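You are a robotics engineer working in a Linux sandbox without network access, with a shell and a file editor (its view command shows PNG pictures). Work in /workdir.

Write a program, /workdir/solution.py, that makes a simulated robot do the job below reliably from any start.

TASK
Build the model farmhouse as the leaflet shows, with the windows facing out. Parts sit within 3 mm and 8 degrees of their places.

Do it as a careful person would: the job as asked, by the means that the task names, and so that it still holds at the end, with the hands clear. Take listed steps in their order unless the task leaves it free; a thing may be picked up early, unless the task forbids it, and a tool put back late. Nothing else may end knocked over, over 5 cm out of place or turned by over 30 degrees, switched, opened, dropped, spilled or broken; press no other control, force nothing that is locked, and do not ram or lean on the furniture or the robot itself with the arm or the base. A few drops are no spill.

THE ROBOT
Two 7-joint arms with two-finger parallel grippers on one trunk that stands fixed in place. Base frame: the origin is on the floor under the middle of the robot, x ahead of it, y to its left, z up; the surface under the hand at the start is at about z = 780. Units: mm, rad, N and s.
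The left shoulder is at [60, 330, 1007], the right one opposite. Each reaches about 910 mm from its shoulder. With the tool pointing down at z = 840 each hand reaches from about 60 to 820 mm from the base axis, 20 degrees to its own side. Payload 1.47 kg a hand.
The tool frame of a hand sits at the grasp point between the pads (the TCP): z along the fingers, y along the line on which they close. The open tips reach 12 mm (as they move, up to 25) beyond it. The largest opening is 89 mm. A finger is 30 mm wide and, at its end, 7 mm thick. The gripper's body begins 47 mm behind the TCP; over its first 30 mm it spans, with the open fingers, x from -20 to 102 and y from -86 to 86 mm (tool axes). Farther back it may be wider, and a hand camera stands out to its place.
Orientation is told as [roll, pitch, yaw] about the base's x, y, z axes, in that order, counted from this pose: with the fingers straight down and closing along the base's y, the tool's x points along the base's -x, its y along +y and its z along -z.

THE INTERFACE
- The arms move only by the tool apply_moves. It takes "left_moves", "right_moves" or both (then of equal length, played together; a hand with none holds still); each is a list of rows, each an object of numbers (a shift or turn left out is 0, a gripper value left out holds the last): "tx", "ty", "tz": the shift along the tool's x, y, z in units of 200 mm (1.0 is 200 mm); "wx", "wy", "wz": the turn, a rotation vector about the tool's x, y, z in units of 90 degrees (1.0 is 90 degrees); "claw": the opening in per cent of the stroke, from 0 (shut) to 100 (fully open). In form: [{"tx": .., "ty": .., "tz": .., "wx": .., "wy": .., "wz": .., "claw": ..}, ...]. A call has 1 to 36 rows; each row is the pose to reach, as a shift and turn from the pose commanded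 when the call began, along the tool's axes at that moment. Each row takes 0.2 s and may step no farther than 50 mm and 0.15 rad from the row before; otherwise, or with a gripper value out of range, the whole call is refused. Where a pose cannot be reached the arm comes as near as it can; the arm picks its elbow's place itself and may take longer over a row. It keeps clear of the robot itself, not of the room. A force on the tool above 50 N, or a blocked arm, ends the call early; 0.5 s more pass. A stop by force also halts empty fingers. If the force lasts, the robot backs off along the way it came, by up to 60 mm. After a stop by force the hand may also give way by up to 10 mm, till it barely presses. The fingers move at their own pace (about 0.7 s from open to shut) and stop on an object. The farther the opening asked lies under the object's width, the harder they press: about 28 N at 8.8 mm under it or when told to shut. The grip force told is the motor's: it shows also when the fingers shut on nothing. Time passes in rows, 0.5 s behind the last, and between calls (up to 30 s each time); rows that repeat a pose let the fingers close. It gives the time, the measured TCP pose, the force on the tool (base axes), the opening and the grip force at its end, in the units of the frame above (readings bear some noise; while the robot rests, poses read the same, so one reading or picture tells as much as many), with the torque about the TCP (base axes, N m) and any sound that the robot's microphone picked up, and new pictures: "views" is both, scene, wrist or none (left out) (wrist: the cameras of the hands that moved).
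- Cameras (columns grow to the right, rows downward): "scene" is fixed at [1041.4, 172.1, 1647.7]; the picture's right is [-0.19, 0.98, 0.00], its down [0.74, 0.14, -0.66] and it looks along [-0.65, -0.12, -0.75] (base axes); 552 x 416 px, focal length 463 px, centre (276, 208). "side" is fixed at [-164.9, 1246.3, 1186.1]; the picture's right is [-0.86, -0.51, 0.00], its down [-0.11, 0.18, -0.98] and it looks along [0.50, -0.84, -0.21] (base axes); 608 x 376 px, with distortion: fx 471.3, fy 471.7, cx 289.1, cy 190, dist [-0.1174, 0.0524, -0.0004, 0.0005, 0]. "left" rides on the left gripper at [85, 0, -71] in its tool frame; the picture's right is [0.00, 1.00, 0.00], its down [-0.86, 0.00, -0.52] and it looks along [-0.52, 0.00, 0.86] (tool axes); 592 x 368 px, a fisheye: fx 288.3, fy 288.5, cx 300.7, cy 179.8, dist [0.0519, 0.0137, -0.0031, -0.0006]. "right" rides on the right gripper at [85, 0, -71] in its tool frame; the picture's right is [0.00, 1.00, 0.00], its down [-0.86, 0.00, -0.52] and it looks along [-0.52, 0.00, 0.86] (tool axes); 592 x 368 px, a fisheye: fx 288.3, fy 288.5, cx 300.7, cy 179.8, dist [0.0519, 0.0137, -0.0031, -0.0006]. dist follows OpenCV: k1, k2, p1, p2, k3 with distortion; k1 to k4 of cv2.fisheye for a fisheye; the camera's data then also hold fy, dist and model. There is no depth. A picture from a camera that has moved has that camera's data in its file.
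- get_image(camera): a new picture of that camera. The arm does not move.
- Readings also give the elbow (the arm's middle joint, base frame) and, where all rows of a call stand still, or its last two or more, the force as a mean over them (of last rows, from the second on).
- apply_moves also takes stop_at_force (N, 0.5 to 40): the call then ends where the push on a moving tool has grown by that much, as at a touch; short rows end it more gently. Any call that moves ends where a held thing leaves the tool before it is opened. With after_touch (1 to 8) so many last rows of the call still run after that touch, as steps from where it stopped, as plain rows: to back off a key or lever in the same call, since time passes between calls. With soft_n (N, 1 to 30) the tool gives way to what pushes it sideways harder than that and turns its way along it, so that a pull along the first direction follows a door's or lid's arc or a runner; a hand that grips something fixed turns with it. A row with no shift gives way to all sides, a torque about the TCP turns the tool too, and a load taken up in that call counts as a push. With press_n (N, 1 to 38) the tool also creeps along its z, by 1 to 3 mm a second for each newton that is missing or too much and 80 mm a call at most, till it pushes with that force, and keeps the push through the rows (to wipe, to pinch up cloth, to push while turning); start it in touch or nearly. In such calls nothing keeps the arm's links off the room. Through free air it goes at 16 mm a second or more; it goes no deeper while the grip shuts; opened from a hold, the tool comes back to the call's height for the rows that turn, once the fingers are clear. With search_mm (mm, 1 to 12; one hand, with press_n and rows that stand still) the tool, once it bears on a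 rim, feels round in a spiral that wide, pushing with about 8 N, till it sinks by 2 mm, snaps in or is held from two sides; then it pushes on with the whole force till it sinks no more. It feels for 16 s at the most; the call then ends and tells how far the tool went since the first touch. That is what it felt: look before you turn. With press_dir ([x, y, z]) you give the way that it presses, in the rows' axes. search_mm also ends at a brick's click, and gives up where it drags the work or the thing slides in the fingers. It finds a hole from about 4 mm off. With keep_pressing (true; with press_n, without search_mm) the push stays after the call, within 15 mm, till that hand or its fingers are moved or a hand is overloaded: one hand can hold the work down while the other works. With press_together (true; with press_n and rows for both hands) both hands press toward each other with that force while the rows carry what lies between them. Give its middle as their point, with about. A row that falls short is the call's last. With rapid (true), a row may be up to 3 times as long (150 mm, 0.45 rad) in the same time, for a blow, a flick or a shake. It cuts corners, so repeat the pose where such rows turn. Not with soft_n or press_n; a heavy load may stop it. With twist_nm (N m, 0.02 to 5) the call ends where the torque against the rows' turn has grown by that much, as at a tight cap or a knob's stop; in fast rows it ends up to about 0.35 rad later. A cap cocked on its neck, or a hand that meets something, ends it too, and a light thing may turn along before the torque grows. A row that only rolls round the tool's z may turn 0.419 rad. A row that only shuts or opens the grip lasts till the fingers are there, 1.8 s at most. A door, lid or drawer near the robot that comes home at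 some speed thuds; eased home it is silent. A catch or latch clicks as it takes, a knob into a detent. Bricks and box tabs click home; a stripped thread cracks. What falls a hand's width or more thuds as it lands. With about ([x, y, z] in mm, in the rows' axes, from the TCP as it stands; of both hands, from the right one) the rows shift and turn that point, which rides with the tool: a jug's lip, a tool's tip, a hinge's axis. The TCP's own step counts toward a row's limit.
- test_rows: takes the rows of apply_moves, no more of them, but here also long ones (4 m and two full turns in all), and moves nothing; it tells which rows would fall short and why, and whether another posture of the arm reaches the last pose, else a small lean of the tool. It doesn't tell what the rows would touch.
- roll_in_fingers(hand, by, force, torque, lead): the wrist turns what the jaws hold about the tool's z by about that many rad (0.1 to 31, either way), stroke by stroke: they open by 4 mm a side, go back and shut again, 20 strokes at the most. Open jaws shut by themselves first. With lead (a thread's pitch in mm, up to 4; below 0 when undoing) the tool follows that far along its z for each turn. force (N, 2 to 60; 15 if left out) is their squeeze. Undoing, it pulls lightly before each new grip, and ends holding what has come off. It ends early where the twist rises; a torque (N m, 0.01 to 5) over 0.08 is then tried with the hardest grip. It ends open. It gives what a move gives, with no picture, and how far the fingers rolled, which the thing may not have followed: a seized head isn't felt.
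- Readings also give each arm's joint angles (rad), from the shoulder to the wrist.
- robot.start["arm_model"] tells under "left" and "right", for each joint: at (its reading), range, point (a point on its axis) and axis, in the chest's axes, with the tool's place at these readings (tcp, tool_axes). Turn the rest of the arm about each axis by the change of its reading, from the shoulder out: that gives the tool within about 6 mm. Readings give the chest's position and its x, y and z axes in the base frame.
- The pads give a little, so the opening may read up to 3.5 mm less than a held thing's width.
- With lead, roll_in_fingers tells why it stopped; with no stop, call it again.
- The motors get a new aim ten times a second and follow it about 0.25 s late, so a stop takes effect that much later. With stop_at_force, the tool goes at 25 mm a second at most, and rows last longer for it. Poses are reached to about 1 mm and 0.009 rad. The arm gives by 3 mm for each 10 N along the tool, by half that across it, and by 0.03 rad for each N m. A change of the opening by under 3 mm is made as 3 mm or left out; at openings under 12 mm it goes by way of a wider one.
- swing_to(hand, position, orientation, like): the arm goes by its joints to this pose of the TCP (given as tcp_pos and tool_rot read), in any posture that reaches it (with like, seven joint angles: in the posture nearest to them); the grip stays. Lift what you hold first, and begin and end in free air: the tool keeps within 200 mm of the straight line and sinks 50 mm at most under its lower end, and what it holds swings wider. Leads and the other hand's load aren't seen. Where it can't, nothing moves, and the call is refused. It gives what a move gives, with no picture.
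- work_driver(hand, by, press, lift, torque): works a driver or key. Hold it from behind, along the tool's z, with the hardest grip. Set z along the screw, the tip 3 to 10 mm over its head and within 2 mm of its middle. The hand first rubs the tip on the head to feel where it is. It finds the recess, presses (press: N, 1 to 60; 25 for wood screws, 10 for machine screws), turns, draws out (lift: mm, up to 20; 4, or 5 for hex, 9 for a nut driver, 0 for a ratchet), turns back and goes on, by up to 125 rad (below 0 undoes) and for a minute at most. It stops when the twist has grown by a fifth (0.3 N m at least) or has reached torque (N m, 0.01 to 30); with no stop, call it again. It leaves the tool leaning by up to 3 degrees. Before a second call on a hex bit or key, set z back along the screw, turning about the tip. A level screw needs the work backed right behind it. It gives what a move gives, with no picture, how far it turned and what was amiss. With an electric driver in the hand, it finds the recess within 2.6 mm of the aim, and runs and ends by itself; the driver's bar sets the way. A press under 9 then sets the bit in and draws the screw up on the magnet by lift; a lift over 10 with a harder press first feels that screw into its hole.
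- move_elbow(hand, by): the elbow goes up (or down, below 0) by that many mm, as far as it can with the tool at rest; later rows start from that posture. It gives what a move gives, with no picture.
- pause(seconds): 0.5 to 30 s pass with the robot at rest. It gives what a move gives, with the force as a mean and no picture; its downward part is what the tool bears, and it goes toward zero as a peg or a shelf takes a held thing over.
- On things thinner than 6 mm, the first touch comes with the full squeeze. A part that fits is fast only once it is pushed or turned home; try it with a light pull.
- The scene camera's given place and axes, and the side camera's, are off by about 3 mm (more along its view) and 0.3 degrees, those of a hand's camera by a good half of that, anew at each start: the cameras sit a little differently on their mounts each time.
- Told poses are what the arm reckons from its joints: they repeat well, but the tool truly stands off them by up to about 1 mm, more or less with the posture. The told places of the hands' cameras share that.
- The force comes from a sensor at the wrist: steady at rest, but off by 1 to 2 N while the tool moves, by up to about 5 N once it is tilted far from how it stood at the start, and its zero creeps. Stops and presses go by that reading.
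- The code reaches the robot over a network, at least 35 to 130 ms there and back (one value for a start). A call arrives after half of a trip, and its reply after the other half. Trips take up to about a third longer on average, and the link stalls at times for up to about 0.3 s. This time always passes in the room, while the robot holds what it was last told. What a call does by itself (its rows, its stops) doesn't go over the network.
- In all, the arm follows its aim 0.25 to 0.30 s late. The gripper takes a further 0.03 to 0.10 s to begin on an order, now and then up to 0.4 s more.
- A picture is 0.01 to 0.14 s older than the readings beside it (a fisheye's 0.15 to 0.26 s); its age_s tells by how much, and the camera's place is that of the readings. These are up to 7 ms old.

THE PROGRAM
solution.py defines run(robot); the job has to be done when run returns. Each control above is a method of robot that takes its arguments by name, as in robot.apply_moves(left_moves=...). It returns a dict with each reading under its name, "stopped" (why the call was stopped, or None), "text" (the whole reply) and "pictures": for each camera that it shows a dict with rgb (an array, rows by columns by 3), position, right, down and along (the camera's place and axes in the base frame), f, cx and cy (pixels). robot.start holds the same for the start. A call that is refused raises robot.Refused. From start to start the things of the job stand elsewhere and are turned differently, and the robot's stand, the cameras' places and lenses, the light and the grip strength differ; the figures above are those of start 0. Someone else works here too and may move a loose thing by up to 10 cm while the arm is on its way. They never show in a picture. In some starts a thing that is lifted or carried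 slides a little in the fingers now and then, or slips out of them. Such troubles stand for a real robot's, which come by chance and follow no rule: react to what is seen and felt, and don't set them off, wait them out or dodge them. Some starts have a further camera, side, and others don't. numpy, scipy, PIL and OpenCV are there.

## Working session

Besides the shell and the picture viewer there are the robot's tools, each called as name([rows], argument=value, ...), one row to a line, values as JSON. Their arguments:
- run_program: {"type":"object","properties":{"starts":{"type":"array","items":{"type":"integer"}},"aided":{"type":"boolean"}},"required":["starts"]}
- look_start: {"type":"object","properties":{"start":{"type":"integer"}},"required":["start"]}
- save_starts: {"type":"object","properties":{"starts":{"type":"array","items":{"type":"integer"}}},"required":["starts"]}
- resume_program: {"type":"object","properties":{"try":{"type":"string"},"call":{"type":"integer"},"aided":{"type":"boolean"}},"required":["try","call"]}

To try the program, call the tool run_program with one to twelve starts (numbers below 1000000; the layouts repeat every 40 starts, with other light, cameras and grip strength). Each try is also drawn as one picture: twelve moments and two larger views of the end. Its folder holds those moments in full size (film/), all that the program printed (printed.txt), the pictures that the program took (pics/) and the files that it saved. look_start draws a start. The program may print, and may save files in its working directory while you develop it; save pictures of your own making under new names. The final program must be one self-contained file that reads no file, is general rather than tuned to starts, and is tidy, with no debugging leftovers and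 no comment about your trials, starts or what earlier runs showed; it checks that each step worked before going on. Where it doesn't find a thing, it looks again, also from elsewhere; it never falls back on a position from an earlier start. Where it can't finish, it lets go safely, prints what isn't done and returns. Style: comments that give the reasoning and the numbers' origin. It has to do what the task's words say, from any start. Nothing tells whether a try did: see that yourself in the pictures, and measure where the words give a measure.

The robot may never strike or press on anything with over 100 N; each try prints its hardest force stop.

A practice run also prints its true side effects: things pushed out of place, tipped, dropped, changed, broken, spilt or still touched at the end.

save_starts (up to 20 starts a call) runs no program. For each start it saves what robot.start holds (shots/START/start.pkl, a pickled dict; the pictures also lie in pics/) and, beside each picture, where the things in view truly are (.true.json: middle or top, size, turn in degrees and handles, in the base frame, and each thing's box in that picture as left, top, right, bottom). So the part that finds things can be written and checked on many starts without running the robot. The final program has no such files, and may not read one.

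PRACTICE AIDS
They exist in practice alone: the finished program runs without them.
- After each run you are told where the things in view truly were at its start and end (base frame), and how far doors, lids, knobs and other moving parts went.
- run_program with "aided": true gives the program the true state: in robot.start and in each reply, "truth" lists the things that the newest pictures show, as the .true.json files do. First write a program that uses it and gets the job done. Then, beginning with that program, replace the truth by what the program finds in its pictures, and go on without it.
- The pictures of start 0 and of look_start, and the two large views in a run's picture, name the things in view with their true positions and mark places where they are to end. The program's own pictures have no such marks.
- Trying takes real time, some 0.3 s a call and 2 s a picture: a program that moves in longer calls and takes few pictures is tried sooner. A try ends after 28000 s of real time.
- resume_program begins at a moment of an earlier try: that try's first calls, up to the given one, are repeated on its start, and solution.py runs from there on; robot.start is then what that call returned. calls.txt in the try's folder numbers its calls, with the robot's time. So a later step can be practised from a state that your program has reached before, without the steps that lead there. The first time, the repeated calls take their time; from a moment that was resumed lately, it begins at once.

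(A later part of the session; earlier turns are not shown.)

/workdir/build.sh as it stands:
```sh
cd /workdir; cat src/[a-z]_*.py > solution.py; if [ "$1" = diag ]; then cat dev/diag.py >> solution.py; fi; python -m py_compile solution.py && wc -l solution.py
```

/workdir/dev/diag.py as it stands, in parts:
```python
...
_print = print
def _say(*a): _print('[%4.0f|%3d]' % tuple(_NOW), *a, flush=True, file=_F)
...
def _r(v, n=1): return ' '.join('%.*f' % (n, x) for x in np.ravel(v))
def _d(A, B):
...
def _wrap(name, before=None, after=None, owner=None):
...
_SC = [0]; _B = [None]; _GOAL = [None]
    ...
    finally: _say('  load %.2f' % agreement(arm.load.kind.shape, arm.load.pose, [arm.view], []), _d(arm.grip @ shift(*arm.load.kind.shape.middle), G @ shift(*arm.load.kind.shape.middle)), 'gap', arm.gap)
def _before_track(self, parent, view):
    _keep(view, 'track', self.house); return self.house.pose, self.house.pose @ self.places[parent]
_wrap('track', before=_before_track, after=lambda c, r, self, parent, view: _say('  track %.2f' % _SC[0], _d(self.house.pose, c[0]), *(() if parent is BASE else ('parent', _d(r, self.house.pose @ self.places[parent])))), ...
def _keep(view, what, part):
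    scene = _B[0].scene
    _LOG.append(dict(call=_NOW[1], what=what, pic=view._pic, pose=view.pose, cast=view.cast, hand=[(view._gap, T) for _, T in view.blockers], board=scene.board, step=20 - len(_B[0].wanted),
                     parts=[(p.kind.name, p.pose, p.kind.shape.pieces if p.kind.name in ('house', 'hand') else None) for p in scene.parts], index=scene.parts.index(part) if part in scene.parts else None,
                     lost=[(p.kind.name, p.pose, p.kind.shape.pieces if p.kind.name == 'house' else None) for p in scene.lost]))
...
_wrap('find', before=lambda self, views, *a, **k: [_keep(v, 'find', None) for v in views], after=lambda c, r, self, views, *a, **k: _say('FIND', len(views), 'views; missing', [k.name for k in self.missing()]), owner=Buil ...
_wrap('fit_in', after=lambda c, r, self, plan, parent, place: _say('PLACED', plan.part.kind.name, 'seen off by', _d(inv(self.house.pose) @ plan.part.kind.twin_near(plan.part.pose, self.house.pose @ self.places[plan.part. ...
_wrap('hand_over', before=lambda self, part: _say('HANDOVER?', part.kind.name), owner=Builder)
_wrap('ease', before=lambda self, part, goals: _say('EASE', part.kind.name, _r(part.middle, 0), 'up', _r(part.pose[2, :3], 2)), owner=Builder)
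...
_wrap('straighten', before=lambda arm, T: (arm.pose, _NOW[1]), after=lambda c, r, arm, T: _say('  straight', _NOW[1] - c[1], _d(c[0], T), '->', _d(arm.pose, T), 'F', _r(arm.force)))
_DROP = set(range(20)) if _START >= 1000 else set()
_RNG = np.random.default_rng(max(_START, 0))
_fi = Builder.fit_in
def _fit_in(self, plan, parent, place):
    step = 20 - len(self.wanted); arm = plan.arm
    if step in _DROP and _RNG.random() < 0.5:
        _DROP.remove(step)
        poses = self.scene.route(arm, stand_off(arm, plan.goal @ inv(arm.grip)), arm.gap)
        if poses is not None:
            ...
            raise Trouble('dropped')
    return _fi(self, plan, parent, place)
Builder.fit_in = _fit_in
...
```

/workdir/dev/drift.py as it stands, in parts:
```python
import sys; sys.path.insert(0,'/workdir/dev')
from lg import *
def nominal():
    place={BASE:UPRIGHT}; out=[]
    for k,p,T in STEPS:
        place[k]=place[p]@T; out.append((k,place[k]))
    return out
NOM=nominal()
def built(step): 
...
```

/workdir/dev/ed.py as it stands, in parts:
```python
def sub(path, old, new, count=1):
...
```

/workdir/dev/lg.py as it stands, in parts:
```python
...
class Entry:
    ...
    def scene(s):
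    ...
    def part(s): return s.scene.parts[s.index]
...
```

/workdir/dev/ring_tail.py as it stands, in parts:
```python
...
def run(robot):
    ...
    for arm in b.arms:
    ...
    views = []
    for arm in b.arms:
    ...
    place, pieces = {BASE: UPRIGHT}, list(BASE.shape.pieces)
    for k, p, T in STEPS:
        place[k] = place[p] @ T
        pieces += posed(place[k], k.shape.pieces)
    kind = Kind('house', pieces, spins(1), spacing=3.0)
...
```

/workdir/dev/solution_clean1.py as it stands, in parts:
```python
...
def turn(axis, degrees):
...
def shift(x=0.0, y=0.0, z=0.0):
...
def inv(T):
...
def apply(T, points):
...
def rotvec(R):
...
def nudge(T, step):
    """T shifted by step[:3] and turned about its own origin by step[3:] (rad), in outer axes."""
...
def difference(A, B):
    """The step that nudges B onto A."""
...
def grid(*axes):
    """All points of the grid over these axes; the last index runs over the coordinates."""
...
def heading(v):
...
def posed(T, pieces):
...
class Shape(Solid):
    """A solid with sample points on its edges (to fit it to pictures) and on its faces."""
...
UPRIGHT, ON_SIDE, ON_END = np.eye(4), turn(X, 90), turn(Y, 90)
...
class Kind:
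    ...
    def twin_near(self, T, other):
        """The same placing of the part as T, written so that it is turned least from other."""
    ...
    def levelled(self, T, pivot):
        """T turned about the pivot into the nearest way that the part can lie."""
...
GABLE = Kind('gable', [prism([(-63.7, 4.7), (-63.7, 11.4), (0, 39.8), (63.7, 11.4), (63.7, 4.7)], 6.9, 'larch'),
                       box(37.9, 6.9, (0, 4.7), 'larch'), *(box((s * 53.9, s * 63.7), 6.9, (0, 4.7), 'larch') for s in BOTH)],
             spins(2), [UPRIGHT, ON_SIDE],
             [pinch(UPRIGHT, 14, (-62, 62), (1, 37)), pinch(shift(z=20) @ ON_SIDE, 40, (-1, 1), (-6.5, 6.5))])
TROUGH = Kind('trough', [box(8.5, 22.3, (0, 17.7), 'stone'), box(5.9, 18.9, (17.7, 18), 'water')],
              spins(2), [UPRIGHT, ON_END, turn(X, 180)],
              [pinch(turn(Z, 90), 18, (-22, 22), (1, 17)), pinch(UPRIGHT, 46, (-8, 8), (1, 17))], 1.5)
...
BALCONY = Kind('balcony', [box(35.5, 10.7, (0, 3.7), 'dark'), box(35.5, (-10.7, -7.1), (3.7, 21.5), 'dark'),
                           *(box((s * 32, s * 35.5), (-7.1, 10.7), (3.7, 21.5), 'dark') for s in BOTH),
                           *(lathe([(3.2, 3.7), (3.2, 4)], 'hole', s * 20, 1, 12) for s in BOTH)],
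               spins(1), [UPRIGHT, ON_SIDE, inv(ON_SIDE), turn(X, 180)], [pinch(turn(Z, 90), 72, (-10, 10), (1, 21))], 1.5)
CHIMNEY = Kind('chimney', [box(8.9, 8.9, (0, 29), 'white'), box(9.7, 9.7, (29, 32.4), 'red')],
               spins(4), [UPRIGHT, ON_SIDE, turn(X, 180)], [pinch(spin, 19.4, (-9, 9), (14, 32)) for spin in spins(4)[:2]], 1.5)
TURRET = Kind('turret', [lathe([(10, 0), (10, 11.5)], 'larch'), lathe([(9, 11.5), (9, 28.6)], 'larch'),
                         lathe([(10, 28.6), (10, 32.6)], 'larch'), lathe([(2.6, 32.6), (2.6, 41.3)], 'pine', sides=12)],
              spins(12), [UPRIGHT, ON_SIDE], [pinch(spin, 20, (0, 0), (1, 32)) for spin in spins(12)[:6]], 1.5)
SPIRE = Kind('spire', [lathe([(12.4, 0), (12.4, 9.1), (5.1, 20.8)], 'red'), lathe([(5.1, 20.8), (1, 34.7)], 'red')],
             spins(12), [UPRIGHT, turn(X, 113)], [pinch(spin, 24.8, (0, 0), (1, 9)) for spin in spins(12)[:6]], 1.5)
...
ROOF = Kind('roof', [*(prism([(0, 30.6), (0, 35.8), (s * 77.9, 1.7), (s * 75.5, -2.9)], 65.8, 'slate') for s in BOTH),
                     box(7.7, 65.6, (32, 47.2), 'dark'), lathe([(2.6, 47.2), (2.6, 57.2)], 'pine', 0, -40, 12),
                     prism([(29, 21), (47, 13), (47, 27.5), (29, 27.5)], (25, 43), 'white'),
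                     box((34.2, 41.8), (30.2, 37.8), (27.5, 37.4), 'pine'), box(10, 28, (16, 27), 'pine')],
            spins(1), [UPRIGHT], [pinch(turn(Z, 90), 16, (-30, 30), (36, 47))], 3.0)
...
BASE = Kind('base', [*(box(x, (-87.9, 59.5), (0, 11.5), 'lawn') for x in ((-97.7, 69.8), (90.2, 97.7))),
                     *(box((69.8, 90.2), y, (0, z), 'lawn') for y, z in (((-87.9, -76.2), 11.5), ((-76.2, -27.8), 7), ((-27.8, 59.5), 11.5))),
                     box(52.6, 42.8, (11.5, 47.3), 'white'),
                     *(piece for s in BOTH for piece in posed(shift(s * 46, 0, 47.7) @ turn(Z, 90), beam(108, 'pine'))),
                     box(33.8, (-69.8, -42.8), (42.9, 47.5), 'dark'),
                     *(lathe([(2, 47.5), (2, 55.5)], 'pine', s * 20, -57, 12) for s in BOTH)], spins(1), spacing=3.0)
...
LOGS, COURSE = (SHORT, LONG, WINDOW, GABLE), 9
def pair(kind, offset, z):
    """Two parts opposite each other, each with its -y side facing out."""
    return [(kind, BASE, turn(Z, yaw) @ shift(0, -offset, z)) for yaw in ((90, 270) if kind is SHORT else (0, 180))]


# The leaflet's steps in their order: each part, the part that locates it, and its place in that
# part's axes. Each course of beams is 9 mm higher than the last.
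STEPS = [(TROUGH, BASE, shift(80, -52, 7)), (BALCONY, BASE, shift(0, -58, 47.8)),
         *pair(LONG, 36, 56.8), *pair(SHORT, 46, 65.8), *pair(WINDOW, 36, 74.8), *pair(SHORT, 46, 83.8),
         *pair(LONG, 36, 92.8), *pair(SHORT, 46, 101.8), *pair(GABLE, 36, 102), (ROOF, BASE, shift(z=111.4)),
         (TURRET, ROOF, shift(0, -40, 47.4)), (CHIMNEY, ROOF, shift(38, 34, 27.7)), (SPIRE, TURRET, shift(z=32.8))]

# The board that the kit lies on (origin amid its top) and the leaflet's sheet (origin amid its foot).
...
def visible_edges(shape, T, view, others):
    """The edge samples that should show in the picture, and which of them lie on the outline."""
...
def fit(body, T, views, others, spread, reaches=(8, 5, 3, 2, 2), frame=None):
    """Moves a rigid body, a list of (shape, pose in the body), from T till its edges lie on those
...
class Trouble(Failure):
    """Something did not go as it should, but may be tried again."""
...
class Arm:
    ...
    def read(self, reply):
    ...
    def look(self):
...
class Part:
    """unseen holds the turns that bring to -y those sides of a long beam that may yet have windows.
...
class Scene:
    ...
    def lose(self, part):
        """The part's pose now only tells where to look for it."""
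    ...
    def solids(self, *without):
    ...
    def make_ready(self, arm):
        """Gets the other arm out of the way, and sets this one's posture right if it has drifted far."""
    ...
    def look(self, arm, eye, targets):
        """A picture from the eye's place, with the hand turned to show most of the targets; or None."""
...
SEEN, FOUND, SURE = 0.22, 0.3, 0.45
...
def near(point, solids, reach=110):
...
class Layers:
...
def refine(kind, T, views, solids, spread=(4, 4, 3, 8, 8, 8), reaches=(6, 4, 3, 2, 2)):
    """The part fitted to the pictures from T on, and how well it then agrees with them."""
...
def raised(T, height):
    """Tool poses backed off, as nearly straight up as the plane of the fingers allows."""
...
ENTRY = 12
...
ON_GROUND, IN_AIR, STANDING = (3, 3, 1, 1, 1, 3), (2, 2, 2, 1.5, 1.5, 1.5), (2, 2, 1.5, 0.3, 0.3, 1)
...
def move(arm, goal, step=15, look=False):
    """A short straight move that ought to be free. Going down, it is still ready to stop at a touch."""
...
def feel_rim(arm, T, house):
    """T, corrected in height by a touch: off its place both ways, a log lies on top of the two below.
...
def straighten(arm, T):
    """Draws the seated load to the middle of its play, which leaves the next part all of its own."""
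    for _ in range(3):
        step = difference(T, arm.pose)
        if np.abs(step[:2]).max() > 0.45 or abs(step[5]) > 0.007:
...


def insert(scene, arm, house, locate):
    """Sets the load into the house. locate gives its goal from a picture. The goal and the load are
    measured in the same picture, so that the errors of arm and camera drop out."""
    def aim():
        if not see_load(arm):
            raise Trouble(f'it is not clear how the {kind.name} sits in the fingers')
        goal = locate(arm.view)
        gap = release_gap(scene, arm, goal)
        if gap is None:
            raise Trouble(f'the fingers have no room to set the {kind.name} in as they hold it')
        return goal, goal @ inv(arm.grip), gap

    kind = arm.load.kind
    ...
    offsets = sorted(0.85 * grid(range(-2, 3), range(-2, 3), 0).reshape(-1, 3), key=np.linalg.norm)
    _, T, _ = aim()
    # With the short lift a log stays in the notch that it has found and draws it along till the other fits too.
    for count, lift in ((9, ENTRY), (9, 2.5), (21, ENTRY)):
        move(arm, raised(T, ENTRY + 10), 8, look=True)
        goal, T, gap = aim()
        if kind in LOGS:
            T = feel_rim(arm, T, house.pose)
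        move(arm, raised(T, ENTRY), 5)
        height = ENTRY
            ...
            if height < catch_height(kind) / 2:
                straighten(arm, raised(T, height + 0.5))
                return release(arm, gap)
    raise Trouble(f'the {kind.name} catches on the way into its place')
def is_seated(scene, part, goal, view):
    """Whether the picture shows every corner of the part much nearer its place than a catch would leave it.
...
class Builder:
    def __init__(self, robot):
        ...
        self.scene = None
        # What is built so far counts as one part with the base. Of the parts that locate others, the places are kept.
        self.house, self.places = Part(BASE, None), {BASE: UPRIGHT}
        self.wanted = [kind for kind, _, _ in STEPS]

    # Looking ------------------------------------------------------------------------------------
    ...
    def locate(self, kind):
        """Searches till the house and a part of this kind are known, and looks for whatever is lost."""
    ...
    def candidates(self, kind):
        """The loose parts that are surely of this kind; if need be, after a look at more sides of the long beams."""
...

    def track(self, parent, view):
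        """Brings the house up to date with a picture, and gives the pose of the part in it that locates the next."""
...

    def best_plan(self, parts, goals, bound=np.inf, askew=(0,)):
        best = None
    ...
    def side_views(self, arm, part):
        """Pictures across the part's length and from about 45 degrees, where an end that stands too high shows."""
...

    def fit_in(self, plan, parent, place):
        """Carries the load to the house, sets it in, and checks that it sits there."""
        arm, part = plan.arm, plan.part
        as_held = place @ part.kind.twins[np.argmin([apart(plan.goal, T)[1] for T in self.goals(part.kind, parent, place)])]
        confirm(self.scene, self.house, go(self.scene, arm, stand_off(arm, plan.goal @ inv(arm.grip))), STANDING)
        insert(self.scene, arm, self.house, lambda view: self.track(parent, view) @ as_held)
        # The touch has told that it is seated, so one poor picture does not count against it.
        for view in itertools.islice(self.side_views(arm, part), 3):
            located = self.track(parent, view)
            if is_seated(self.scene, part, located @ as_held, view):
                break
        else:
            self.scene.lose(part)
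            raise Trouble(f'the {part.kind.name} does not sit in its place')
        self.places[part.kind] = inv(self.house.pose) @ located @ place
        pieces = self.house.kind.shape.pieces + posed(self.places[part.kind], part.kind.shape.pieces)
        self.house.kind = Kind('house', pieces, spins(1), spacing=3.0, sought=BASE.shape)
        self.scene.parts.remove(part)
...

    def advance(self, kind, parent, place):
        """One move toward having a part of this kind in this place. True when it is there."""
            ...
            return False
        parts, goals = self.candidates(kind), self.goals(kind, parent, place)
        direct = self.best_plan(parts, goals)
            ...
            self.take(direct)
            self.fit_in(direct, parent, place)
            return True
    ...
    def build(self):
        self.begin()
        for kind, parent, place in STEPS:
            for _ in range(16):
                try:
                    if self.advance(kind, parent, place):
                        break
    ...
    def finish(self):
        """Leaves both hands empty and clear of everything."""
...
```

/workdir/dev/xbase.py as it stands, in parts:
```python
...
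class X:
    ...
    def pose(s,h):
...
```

```bash
cd /workdir && cp -r src dev/src_clean1 && cat > /tmp/e1.py <<'EOF'
import sys; sys.path.insert(0,'/workdir/dev')
from ed import sub
B='/workdir/src/b_models.py'; H='/workdir/src/h_handle.py'; J='/workdir/src/i_job.py'
sub(B,"""    return [(kind, BASE, turn(Z, yaw) @ shift(0, -offset, z)) for yaw""","""    return [(kind, turn(Z, yaw) @ shift(0, -offset, z)) for yaw""")
sub(B,"""# The leaflet's steps in their order: each part, the part that locates it, and its place in that
# part's axes. Each course of beams is 9 mm higher than the last.
STEPS = [(TROUGH, BASE, shift(80, -52, 7)), (BALCONY, BASE, shift(0, -58, 47.8)),
""","""# The leaflet's steps in their order: each part and its place on the base. Each course of beams is
# 9 mm higher than the last.
STEPS = [(TROUGH, shift(80, -52, 7)), (BALCONY, shift(0, -58, 47.8)),
""")
sub(B,"""*pair(GABLE, 36, 102), (ROOF, BASE, shift(z=111.4)),
         (TURRET, ROOF, shift(0, -40, 47.4)), (CHIMNEY, ROOF, shift(38, 34, 27.7)), (SPIRE, TURRET, shift(z=32.8))]
""","""*pair(GABLE, 36, 102), (ROOF, shift(z=111.4)),
         (TURRET, shift(0, -40, 158.8)), (CHIMNEY, shift(38, 34, 139.1)), (SPIRE, shift(0, -40, 191.6))]
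# The last three go on the pins of these parts.
BEARERS = {TURRET: ROOF, CHIMNEY: ROOF, SPIRE: TURRET}
""")
sub(H,'''    """Draws the seated load to the middle of its play, which leaves the next part all of its own."""
    for _ in range(3):
''','''    """Draws the seated load along within its play. The joints stick, so that may take several moves."""
    for _ in range(4):
''')
sub(H,'''    """Sets the load into the house. locate gives its goal from a picture. The goal and the load are
    measured in the same picture, so that the errors of arm and camera drop out."""
''','''    """Sets the load into the house. From a picture, locate gives the goal at which it goes in and the home to
    which it is then drawn. The load is measured in the same picture, so that the errors of arm and camera drop out."""
''')
sub(H,"""        goal = locate(arm.view)
""","""        goal, home = locate(arm.view)
""")
sub(H,"""        return goal, goal @ inv(arm.grip), gap
""","""        return goal, home, gap
""")
sub(H,"""    _, T, _ = aim()
""","""    goal, _, _ = aim()
""")
sub(H,"""        move(arm, raised(T, ENTRY + 10), 8, look=True)
        goal, T, gap = aim()
        if kind in LOGS:
            T = feel_rim(arm, T, house.pose)
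""","""        move(arm, raised(goal @ inv(arm.grip), ENTRY + 10), 8, look=True)
        goal, home, gap = aim()
        T = goal @ inv(arm.grip)
        if kind in LOGS:
            T = feel_rim(arm, T, house.pose)
""")
sub(H,"""                straighten(arm, raised(T, height + 0.5))
""","""                straighten(arm, home @ inv(goal) @ raised(T, height + 0.5))
""")
sub(J,"""        # What is built so far counts as one part with the base. Of the parts that locate others, the places are kept.
        self.house, self.places = Part(BASE, None), {BASE: UPRIGHT}
        self.wanted = [kind for kind, _, _ in STEPS]
""","""        # What is built so far counts as one part with the base.
        self.house = Part(BASE, None)
        self.wanted = [kind for kind, _ in STEPS]
""")
old=open(J).read(); a=old.index("    def track(self, parent, view):"); b=old.index("    def best_plan(")
new='''    def track(self, kind, view):
        """Brings the house up to date with a picture, and gives its pose going by what this kind of part is set on."""
        loose = self.scene.solids(self.house)
        score, T = refine(self.house.kind, self.house.pose, [view], loose, STANDING)
        if score > SEEN / 2:
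            self.house.pose = T
        if kind not in BEARERS:
            return self.house.pose
        # The part with the pin has 1 mm of play itself, and may have been nudged.
        shape, place = BEARERS[kind].shape, dict(STEPS)[BEARERS[kind]]
        T = self.house.pose @ place
        return fit([(shape, UPRIGHT)], T, [view], near(T[:3, 3], loose), np.array([1, 1, 0.2, 0.3, 0.3, 0.6]), (3, 2, 2)) @ inv(place)

    def aims(self, kind, place, view):
        """Where a part goes into those below it, and where it is to end. Over ten joints the play of 1 mm could add
        up to more than the 3 mm allowed, so each part uses its own play to get back over its place on the base."""
        goal = self.track(kind, view) @ place
        level = BASE.levelled(self.house.pose, self.house.pose[:3, 3])
        others = [*self.scene.solids(self.house), (self.house.kind.shape, level)]
        # With under 80 samples, or 240 mm of its edges, the base is placed no better than the parts on it.
        if len(visible_edges(BASE.shape, level, view, others)[0]) < 80:
            return goal, goal
        base = fit([(BASE.shape, UPRIGHT)], level, [view], others, np.array([2, 2, 1.5, 0.03, 0.03, 1]), (3, 2, 2))
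        play = np.array([1, 1, 0, 0, 0, 1 / kind.shape.radius])
        return goal, nudge(goal, np.clip(difference(base @ place, goal), -play, play))

    # Planning -----------------------------------------------------------------------------------
    def goals(self, kind, place):
        return self.house.pose @ place @ kind.twins

'''
open(J,'w').write(old[:a]+new+old[b:])
sub(J,"    def fit_in(self, plan, parent, place):","    def fit_in(self, plan, place):")
sub(J,"for T in self.goals(part.kind, parent, place)])]","for T in self.goals(part.kind, place)])]")
sub(J,"lambda view: self.track(parent, view) @ as_held)","functools.partial(self.aims, part.kind, as_held))")
sub(J,"""        for view in itertools.islice(self.side_views(arm, part), 3):
            located = self.track(parent, view)
            if is_seated(self.scene, part, located @ as_held, view):
                break
        else:
            self.scene.lose(part)
            raise Trouble(f'the {part.kind.name} does not sit in its place')
        self.places[part.kind] = inv(self.house.pose) @ located @ place
        pieces = self.house.kind.shape.pieces + posed(self.places[part.kind], part.kind.shape.pieces)
""","""        views = itertools.islice(self.side_views(arm, part), 3)
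        if not any(is_seated(self.scene, part, self.track(part.kind, view) @ as_held, view) for view in views):
            self.scene.lose(part)
            raise Trouble(f'the {part.kind.name} does not sit in its place')
        pieces = self.house.kind.shape.pieces + posed(place, part.kind.shape.pieces)
""")
sub(J,"    def advance(self, kind, parent, place):","    def advance(self, kind, place):")
sub(J,"self.candidates(kind), self.goals(kind, parent, place)","self.candidates(kind), self.goals(kind, place)")
sub(J,"self.fit_in(direct, parent, place)","self.fit_in(direct, place)")
sub(J,"        for kind, parent, place in STEPS:","        for kind, place in STEPS:")
sub(J,"self.advance(kind, parent, place)","self.advance(kind, place)")
# dev scripts
D='/workdir/dev/diag.py'
s=open(D).read()
a=s.index("def _before_track"); b=s.index("def _keep(")
s=s[:a]+'''def _before_track(self, kind, view):
    _keep(view, 'track', self.house); return self.house.pose
_wrap('track', before=_before_track, after=lambda c, r, self, kind, view: _say('  track %.2f' % _SC[0], _d(self.house.pose, c), *(() if kind not in BEARERS else ('parent', _d(r @ dict(STEPS)[BEARERS[kind]], self.house.pose @ dict(STEPS)[BEARERS[kind]])))), owner=Builder)
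_wrap('aims', after=lambda c, r, self, kind, place, view: _say('  pull', '-' if r[0] is r[1] else _d(r[1], r[0])), owner=Builder)
'''+s[b:]
a=s.index("_wrap('fit_in', after"); b=s.index("_wrap('hand_over'")
s=s[:a]+'''_wrap('fit_in', after=lambda c, r, self, plan, place: _say('PLACED', plan.part.kind.name, 'seen off by', _d(inv(self.house.pose) @ plan.part.kind.twin_near(plan.part.pose, self.house.pose @ place), place), 'house', _r(self.house.pose[:3, 3]), _r(heading(self.house.pose[:3, 0]))), owner=Builder)
'''+s[b:]
s=s.replace("def _fit_in(self, plan, parent, place):","def _fit_in(self, plan, place):").replace("return _fi(self, plan, parent, place)","return _fi(self, plan, place)")
s=s.replace("_DROP = set(range(20)) if _START >= 1000 else set()","_DROP = set(range(20)) if 1000 <= _START < 2000 else set()")
open(D,'w').write(s)
sub('/workdir/dev/drift.py',"""    place={BASE:UPRIGHT}; out=[]
    for k,p,T in STEPS:
        place[k]=place[p]@T; out.append((k,place[k]))
    return out
""","""    return list(STEPS)
""")
for f in ('ringm','roofm','roofm2'):
    p=f'/workdir/dev/{f}.py'; s=open(p).read()
    s=s.replace("for k,p,T in STEPS:","for k,T in STEPS:").replace("place[k]=place[p]@T","place[k]=T"); open(p,'w').write(s)
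sub('/workdir/dev/ring_tail.py',"""    for k, p, T in STEPS:
        place[k] = place[p] @ T
""","""    for k, T in STEPS:
        place[k] = T
""")
EOF
python /tmp/e1.py && cat dev/hist.py && bash build.sh && python dev/lint.py; diff dev/solution_clean1.py solution.py
```

```text
Traceback (most recent call last):
  File "/tmp/e1.py", line 4, in <module>
    sub(B,"""    return [(kind, BASE, turn(Z, yaw) @ shift(0, -offset, z)) for yaw""","""    return [(kind, turn(Z, yaw) @ shift(0, -offset, z)) for yaw""")
    ~~~^^^^^^^^^^^^^^^^^^^^^^^^^^^^^^^^^^^^^^^^^^^^^^^^^^^^^^^^^^^^^^^^^^^^^^^^^^^^^^^^^^^^^^^^^^^^^^^^^^^^^^^^^^^^^^^^^^^^^^^^^^^^^^^^^^^^^^^^^^^^^^^^^^^^^
  File "/workdir/dev/ed.py", line 3, in sub
    s=open(path).read(); assert s.count(old)>=1, (path, old[:70]); open(path,'w').write(s.replace(old,new,count))
      ~~~~^^^^^^
FileNotFoundError: [Errno 2] No such file or directory: '/workdir//workdir/src/b_models.py'
```

```bash
cd /workdir && cat dev/ed.py && sed -i "s#^from ed import sub#from ed import sub as _s\ndef sub(p,a,b): _s(p.replace('/workdir/',''),a,b)#" /tmp/e1.py && python /tmp/e1.py && cat dev/hist.py && bash build.sh && python dev/lint.py; diff dev/solution_clean1.py solution.py
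```

```text
def sub(path, old, new, count=1):
    path='/workdir/'+path
    s=open(path).read(); assert s.count(old)>=1, (path, old[:70]); open(path,'w').write(s.replace(old,new,count))
import sys; sys.path.insert(0,'/workdir/dev')
from roofm import *
d=sys.argv[1]; x,y,yaw=map(float,sys.argv[2:5])
H=shift(x,y,789)@turn(Z,yaw)@shift(0,14,0)
place={BASE:UPRIGHT}; NOM=[]
for k,p,T in STEPS:
    place[k]=place[p]@T; NOM.append((k,place[k]))
views=[v for v in load(d,1000) if np.linalg.norm((v.eye-H[:3,3])[:2])<200]
step=0
f=lambda v:','.join('%4.1f'%x for x in v)
for v in views:
    if int(v.name.split('_')[0])<40: continue
    def others(B,n,skip=None): return [(k.shape,B@T) for i,(k,T) in enumerate(NOM[:n]) if i!=skip]
    B=fit([(BASE.shape,UPRIGHT)],H,[v],others(H,step+1),np.array(STANDING),(4,3,2,2))
    nb=len(visible_edges(BASE.shape,B,v,others(H,step+1))[0])
    if nb<80: continue
    while step<20:
        k,P=NOM[step]
        s,T=refine(k,B@P,[v],others(B,step)+[(BASE.shape,B)],(1.5,1.5,0.3,0.3,0.3,1))
        if s>0.42 or (step+1<20 and refine(NOM[step+1][0],B@NOM[step+1][1],[v],others(B,step+1),(1.5,1.5,0.3,0.3,0.3,1))[0]>0.5): step+=1
        else: break
    out=''
    for i in range(max(step-4,0),step):
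        k,P=NOM[i]
        s,T=refine(k,B@P,[v],others(B,step,i)+[(BASE.shape,B)],(2,2,0.3,0.3,0.3,1))
        if s>0.3: out+=f' [{i:2d} {k.name[:3]} {f((inv(B)@T)[:2,3]-P[:2,3])}]'
    print(f'{v.name:14s} eye {np.round(apply(inv(H),v.eye)).astype(int)!s:17s} base {f((inv(H)@B)[:3,3])} n{nb:3d} |',out)
2063 solution.py
longest line 153 | triple blanks 0
2034 print(trouble)
2047 print(trouble)
2061 print(f'Not done: {failure}. Still to be set in: {", ".join(kind.name for kind in builder.wanted)}.')
341c341
<     return [(kind, BASE, turn(Z, yaw) @ shift(0, -offset, z)) for yaw in ((90, 270) if kind is SHORT else (0, 180))]
---
>     return [(kind, turn(Z, yaw) @ shift(0, -offset, z)) for yaw in ((90, 270) if kind is SHORT else (0, 180))]
344,346c344,346
< # The leaflet's steps in their order: each part, the part that locates it, and its place in that
< # part's axes. Each course of beams is 9 mm higher than the last.
< STEPS = [(TROUGH, BASE, shift(80, -52, 7)), (BALCONY, BASE, shift(0, -58, 47.8)),
---
> # The leaflet's steps in their order: each part and its place on the base. Each course of beams is
> # 9 mm higher than the last.
> STEPS = [(TROUGH, shift(80, -52, 7)), (BALCONY, shift(0, -58, 47.8)),
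348,349c348,351
<          *pair(LONG, 36, 92.8), *pair(SHORT, 46, 101.8), *pair(GABLE, 36, 102), (ROOF, BASE, shift(z=111.4)),
<          (TURRET, ROOF, shift(0, -40, 47.4)), (CHIMNEY, ROOF, shift(38, 34, 27.7)), (SPIRE, TURRET, shift(z=32.8))]
---
>          *pair(LONG, 36, 92.8), *pair(SHORT, 46, 101.8), *pair(GABLE, 36, 102), (ROOF, shift(z=111.4)),
>          (TURRET, shift(0, -40, 158.8)), (CHIMNEY, shift(38, 34, 139.1)), (SPIRE, shift(0, -40, 191.6))]
> # The last three go on the pins of these parts.
> BEARERS = {TURRET: ROOF, CHIMNEY: ROOF, SPIRE: TURRET}
1620,1621c1622,1623
<     """Draws the seated load to the middle of its play, which leaves the next part all of its own."""
<     for _ in range(3):
---
>     """Draws the seated load along within its play. The joints stick, so that may take several moves."""
>     for _ in range(4):
1628,1629c1630,1631
<     """Sets the load into the house. locate gives its goal from a picture. The goal and the load are
<     measured in the same picture, so that the errors of arm and camera drop out."""
---
>     """Sets the load into the house. From a picture, locate gives the goal at which it goes in and the home to
>     which it is then drawn. The load is measured in the same picture, so that the errors of arm and camera drop out."""
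1633c1635
<         goal = locate(arm.view)
---
>         goal, home = locate(arm.view)
1637c1639
<         return goal, goal @ inv(arm.grip), gap
---
>         return goal, home, gap
1642c1644
<     _, T, _ = aim()
---
>     goal, _, _ = aim()
1645,1646c1647,1649
<         move(arm, raised(T, ENTRY + 10), 8, look=True)
<         goal, T, gap = aim()
---
>         move(arm, raised(goal @ inv(arm.grip), ENTRY + 10), 8, look=True)
>         goal, home, gap = aim()
>         T = goal @ inv(arm.grip)
1656c1659
<                 straighten(arm, raised(T, height + 0.5))
---
>                 straighten(arm, home @ inv(goal) @ raised(T, height + 0.5))
1685,1687c1688,1690
<         # What is built so far counts as one part with the base. Of the parts that locate others, the places are kept.
<         self.house, self.places = Part(BASE, None), {BASE: UPRIGHT}
<         self.wanted = [kind for kind, _, _ in STEPS]
---
>         # What is built so far counts as one part with the base.
>         self.house = Part(BASE, None)
>         self.wanted = [kind for kind, _ in STEPS]
1811,1812c1814,1815
<     def track(self, parent, view):
<         """Brings the house up to date with a picture, and gives the pose of the part in it that locates the next."""
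---
>     def track(self, kind, view):
>         """Brings the house up to date with a picture, and gives its pose going by what this kind of part is set on."""
1817,1821c1820,1838
<         T = self.house.pose @ self.places[parent]
<         if parent is not BASE:
<             # That part has 1 mm of play itself, and may have been nudged.
<             T = fit([(parent.shape, UPRIGHT)], T, [view], near(T[:3, 3], loose), np.array([1, 1, 0.2, 0.3, 0.3, 0.6]), (3, 2, 2))
<         return T
---
>         if kind not in BEARERS:
>             return self.house.pose
>         # The part with the pin has 1 mm of play itself, and may have been nudged.
>         shape, place = BEARERS[kind].shape, dict(STEPS)[BEARERS[kind]]
>         T = self.house.pose @ place
>         return fit([(shape, UPRIGHT)], T, [view], near(T[:3, 3], loose), np.array([1, 1, 0.2, 0.3, 0.3, 0.6]), (3, 2, 2)) @ inv(place)
> 
>     def aims(self, kind, place, view):
>         """Where a part goes into those below it, and where it is to end. Over ten joints the play of 1 mm could add
>         up to more than the 3 mm allowed, so each part uses its own play to get back over its place on the base."""
>         goal = self.track(kind, view) @ place
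>         level = BASE.levelled(self.house.pose, self.house.pose[:3, 3])
>         others = [*self.scene.solids(self.house), (self.house.kind.shape, level)]
>         # With under 80 samples, or 240 mm of its edges, the base is placed no better than the parts on it.
>         if len(visible_edges(BASE.shape, level, view, others)[0]) < 80:
>             return goal, goal
>         base = fit([(BASE.shape, UPRIGHT)], level, [view], others, np.array([2, 2, 1.5, 0.03, 0.03, 1]), (3, 2, 2))
>         play = np.array([1, 1, 0, 0, 0, 1 / kind.shape.radius])
>         return goal, nudge(goal, np.clip(difference(base @ place, goal), -play, play))
1824,1825c1841,1842
<     def goals(self, kind, parent, place):
<         return self.house.pose @ self.places[parent] @ place @ kind.twins
---
>     def goals(self, kind, place):
>         return self.house.pose @ place @ kind.twins
1954c1971
<     def fit_in(self, plan, parent, place):
---
>     def fit_in(self, plan, place):
1957c1974
<         as_held = place @ part.kind.twins[np.argmin([apart(plan.goal, T)[1] for T in self.goals(part.kind, parent, place)])]
---
>         as_held = place @ part.kind.twins[np.argmin([apart(plan.goal, T)[1] for T in self.goals(part.kind, place)])]
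1959c1976
<         insert(self.scene, arm, self.house, lambda view: self.track(parent, view) @ as_held)
---
>         insert(self.scene, arm, self.house, functools.partial(self.aims, part.kind, as_held))
1961,1965c1978,1979
<         for view in itertools.islice(self.side_views(arm, part), 3):
<             located = self.track(parent, view)
<             if is_seated(self.scene, part, located @ as_held, view):
<                 break
<         else:
---
>         views = itertools.islice(self.side_views(arm, part), 3)
>         if not any(is_seated(self.scene, part, self.track(part.kind, view) @ as_held, view) for view in views):
1968,1969c1982
<         self.places[part.kind] = inv(self.house.pose) @ located @ place
<         pieces = self.house.kind.shape.pieces + posed(self.places[part.kind], part.kind.shape.pieces)
---
>         pieces = self.house.kind.shape.pieces + posed(place, part.kind.shape.pieces)
1975c1988
<     def advance(self, kind, parent, place):
---
>     def advance(self, kind, place):
1984c1997
<         parts, goals = self.candidates(kind), self.goals(kind, parent, place)
---
>         parts, goals = self.candidates(kind), self.goals(kind, place)
1989c2002
<             self.fit_in(direct, parent, place)
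---
>             self.fit_in(direct, place)
2015c2028
<         for kind, parent, place in STEPS:
---
>         for kind, place in STEPS:
2018c2031
<                     if self.advance(kind, parent, place):
---
>                     if self.advance(kind, place):
```

```bash
cd /workdir && sed -i 's/^place={BASE:UPRIGHT}; NOM=\[\]$/NOM=list(STEPS)/; /^for k,p,T in STEPS:$/d; /^    place\[k\]=place\[p\]@T; NOM.append/d' dev/hist.py && cat >> dev/diag.py <<'EOF'


def _ring():
    b = _B[0]
    if b.wanted: return
    H = BASE.levelled(b.house.pose, b.house.pose[:3, 3])
    targets = apply(H, np.vstack([BASE.shape.edge[::40], grid([-20, 20], [-40, 30], [150, 190, 225]).reshape(-1, 3)]))
    eyes = [apply(H, apply(turn(Z, a), [r, 0, z])) for a in range(0, 360, 30) for r, z in ((190, 330), (220, 250))]
    views = []
    for eye in sorted(eyes, key=lambda e: (e[1] > 0, e[0])):
        try:
            for arm in sorted(b.arms, key=lambda arm: -arm.side * eye[1]):
                b.scene.make_ready(arm)
                v = b.scene.look(arm, eye, targets)
                if v:
                    views.append(v); _keep(v, 'ring', b.house); break
        except Trouble as t:
            _say('ring', t)
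    b.finish()
    place = dict(STEPS); top = (ROOF, TURRET, CHIMNEY, SPIRE)
    walls = Shape([pc for k, T in STEPS if k not in top for pc in posed(T, k.shape.pieces)], 3.0)
    tw = lambda e: [*e[:3, 3], *np.degrees(rotvec(e))]
    good = []
    for v in views:
        oth = [(ROOF.shape, H @ place[ROOF]), (walls, H)]
        B = fit([(BASE.shape, UPRIGHT)], H, [v], oth, np.array([3, 3, 2, .15, .15, .7]), (5, 4, 3, 2, 2))
        if len(visible_edges(BASE.shape, B, v, oth)[0]) > 150:
            C = H @ inv(B); v.pose = C @ v.pose; v.blockers = [(s, C @ T) for s, T in v.blockers]; good.append(v)
    cur = {k: H @ place[k] for k in top}; out = 'RING %d views' % len(good)
    for k in cur:
        oth = [(q.shape, T) for q, T in cur.items() if q is not k]
        cur[k] = T = fit([(k.shape, UPRIGHT)], cur[k], good, oth, np.array([4, 4, 3, 3, 3, 4]), (7, 5, 3, 2, 2, 2))
        m = shift(*k.shape.middle); e = inv(H @ place[k] @ m) @ T @ m
        out += ' | %s %s =%.1f ang %.1f' % (k.name, _r(e[:3, 3]), np.linalg.norm(e[:3, 3]), np.linalg.norm(tw(e)[3:]))
    _say(out); _print(out)
_run0 = _run
def _run(robot):
    _run0(robot); _say('JOB END')
    _ring()
EOF
bash build.sh diag
```

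```text
2234 solution.py
```

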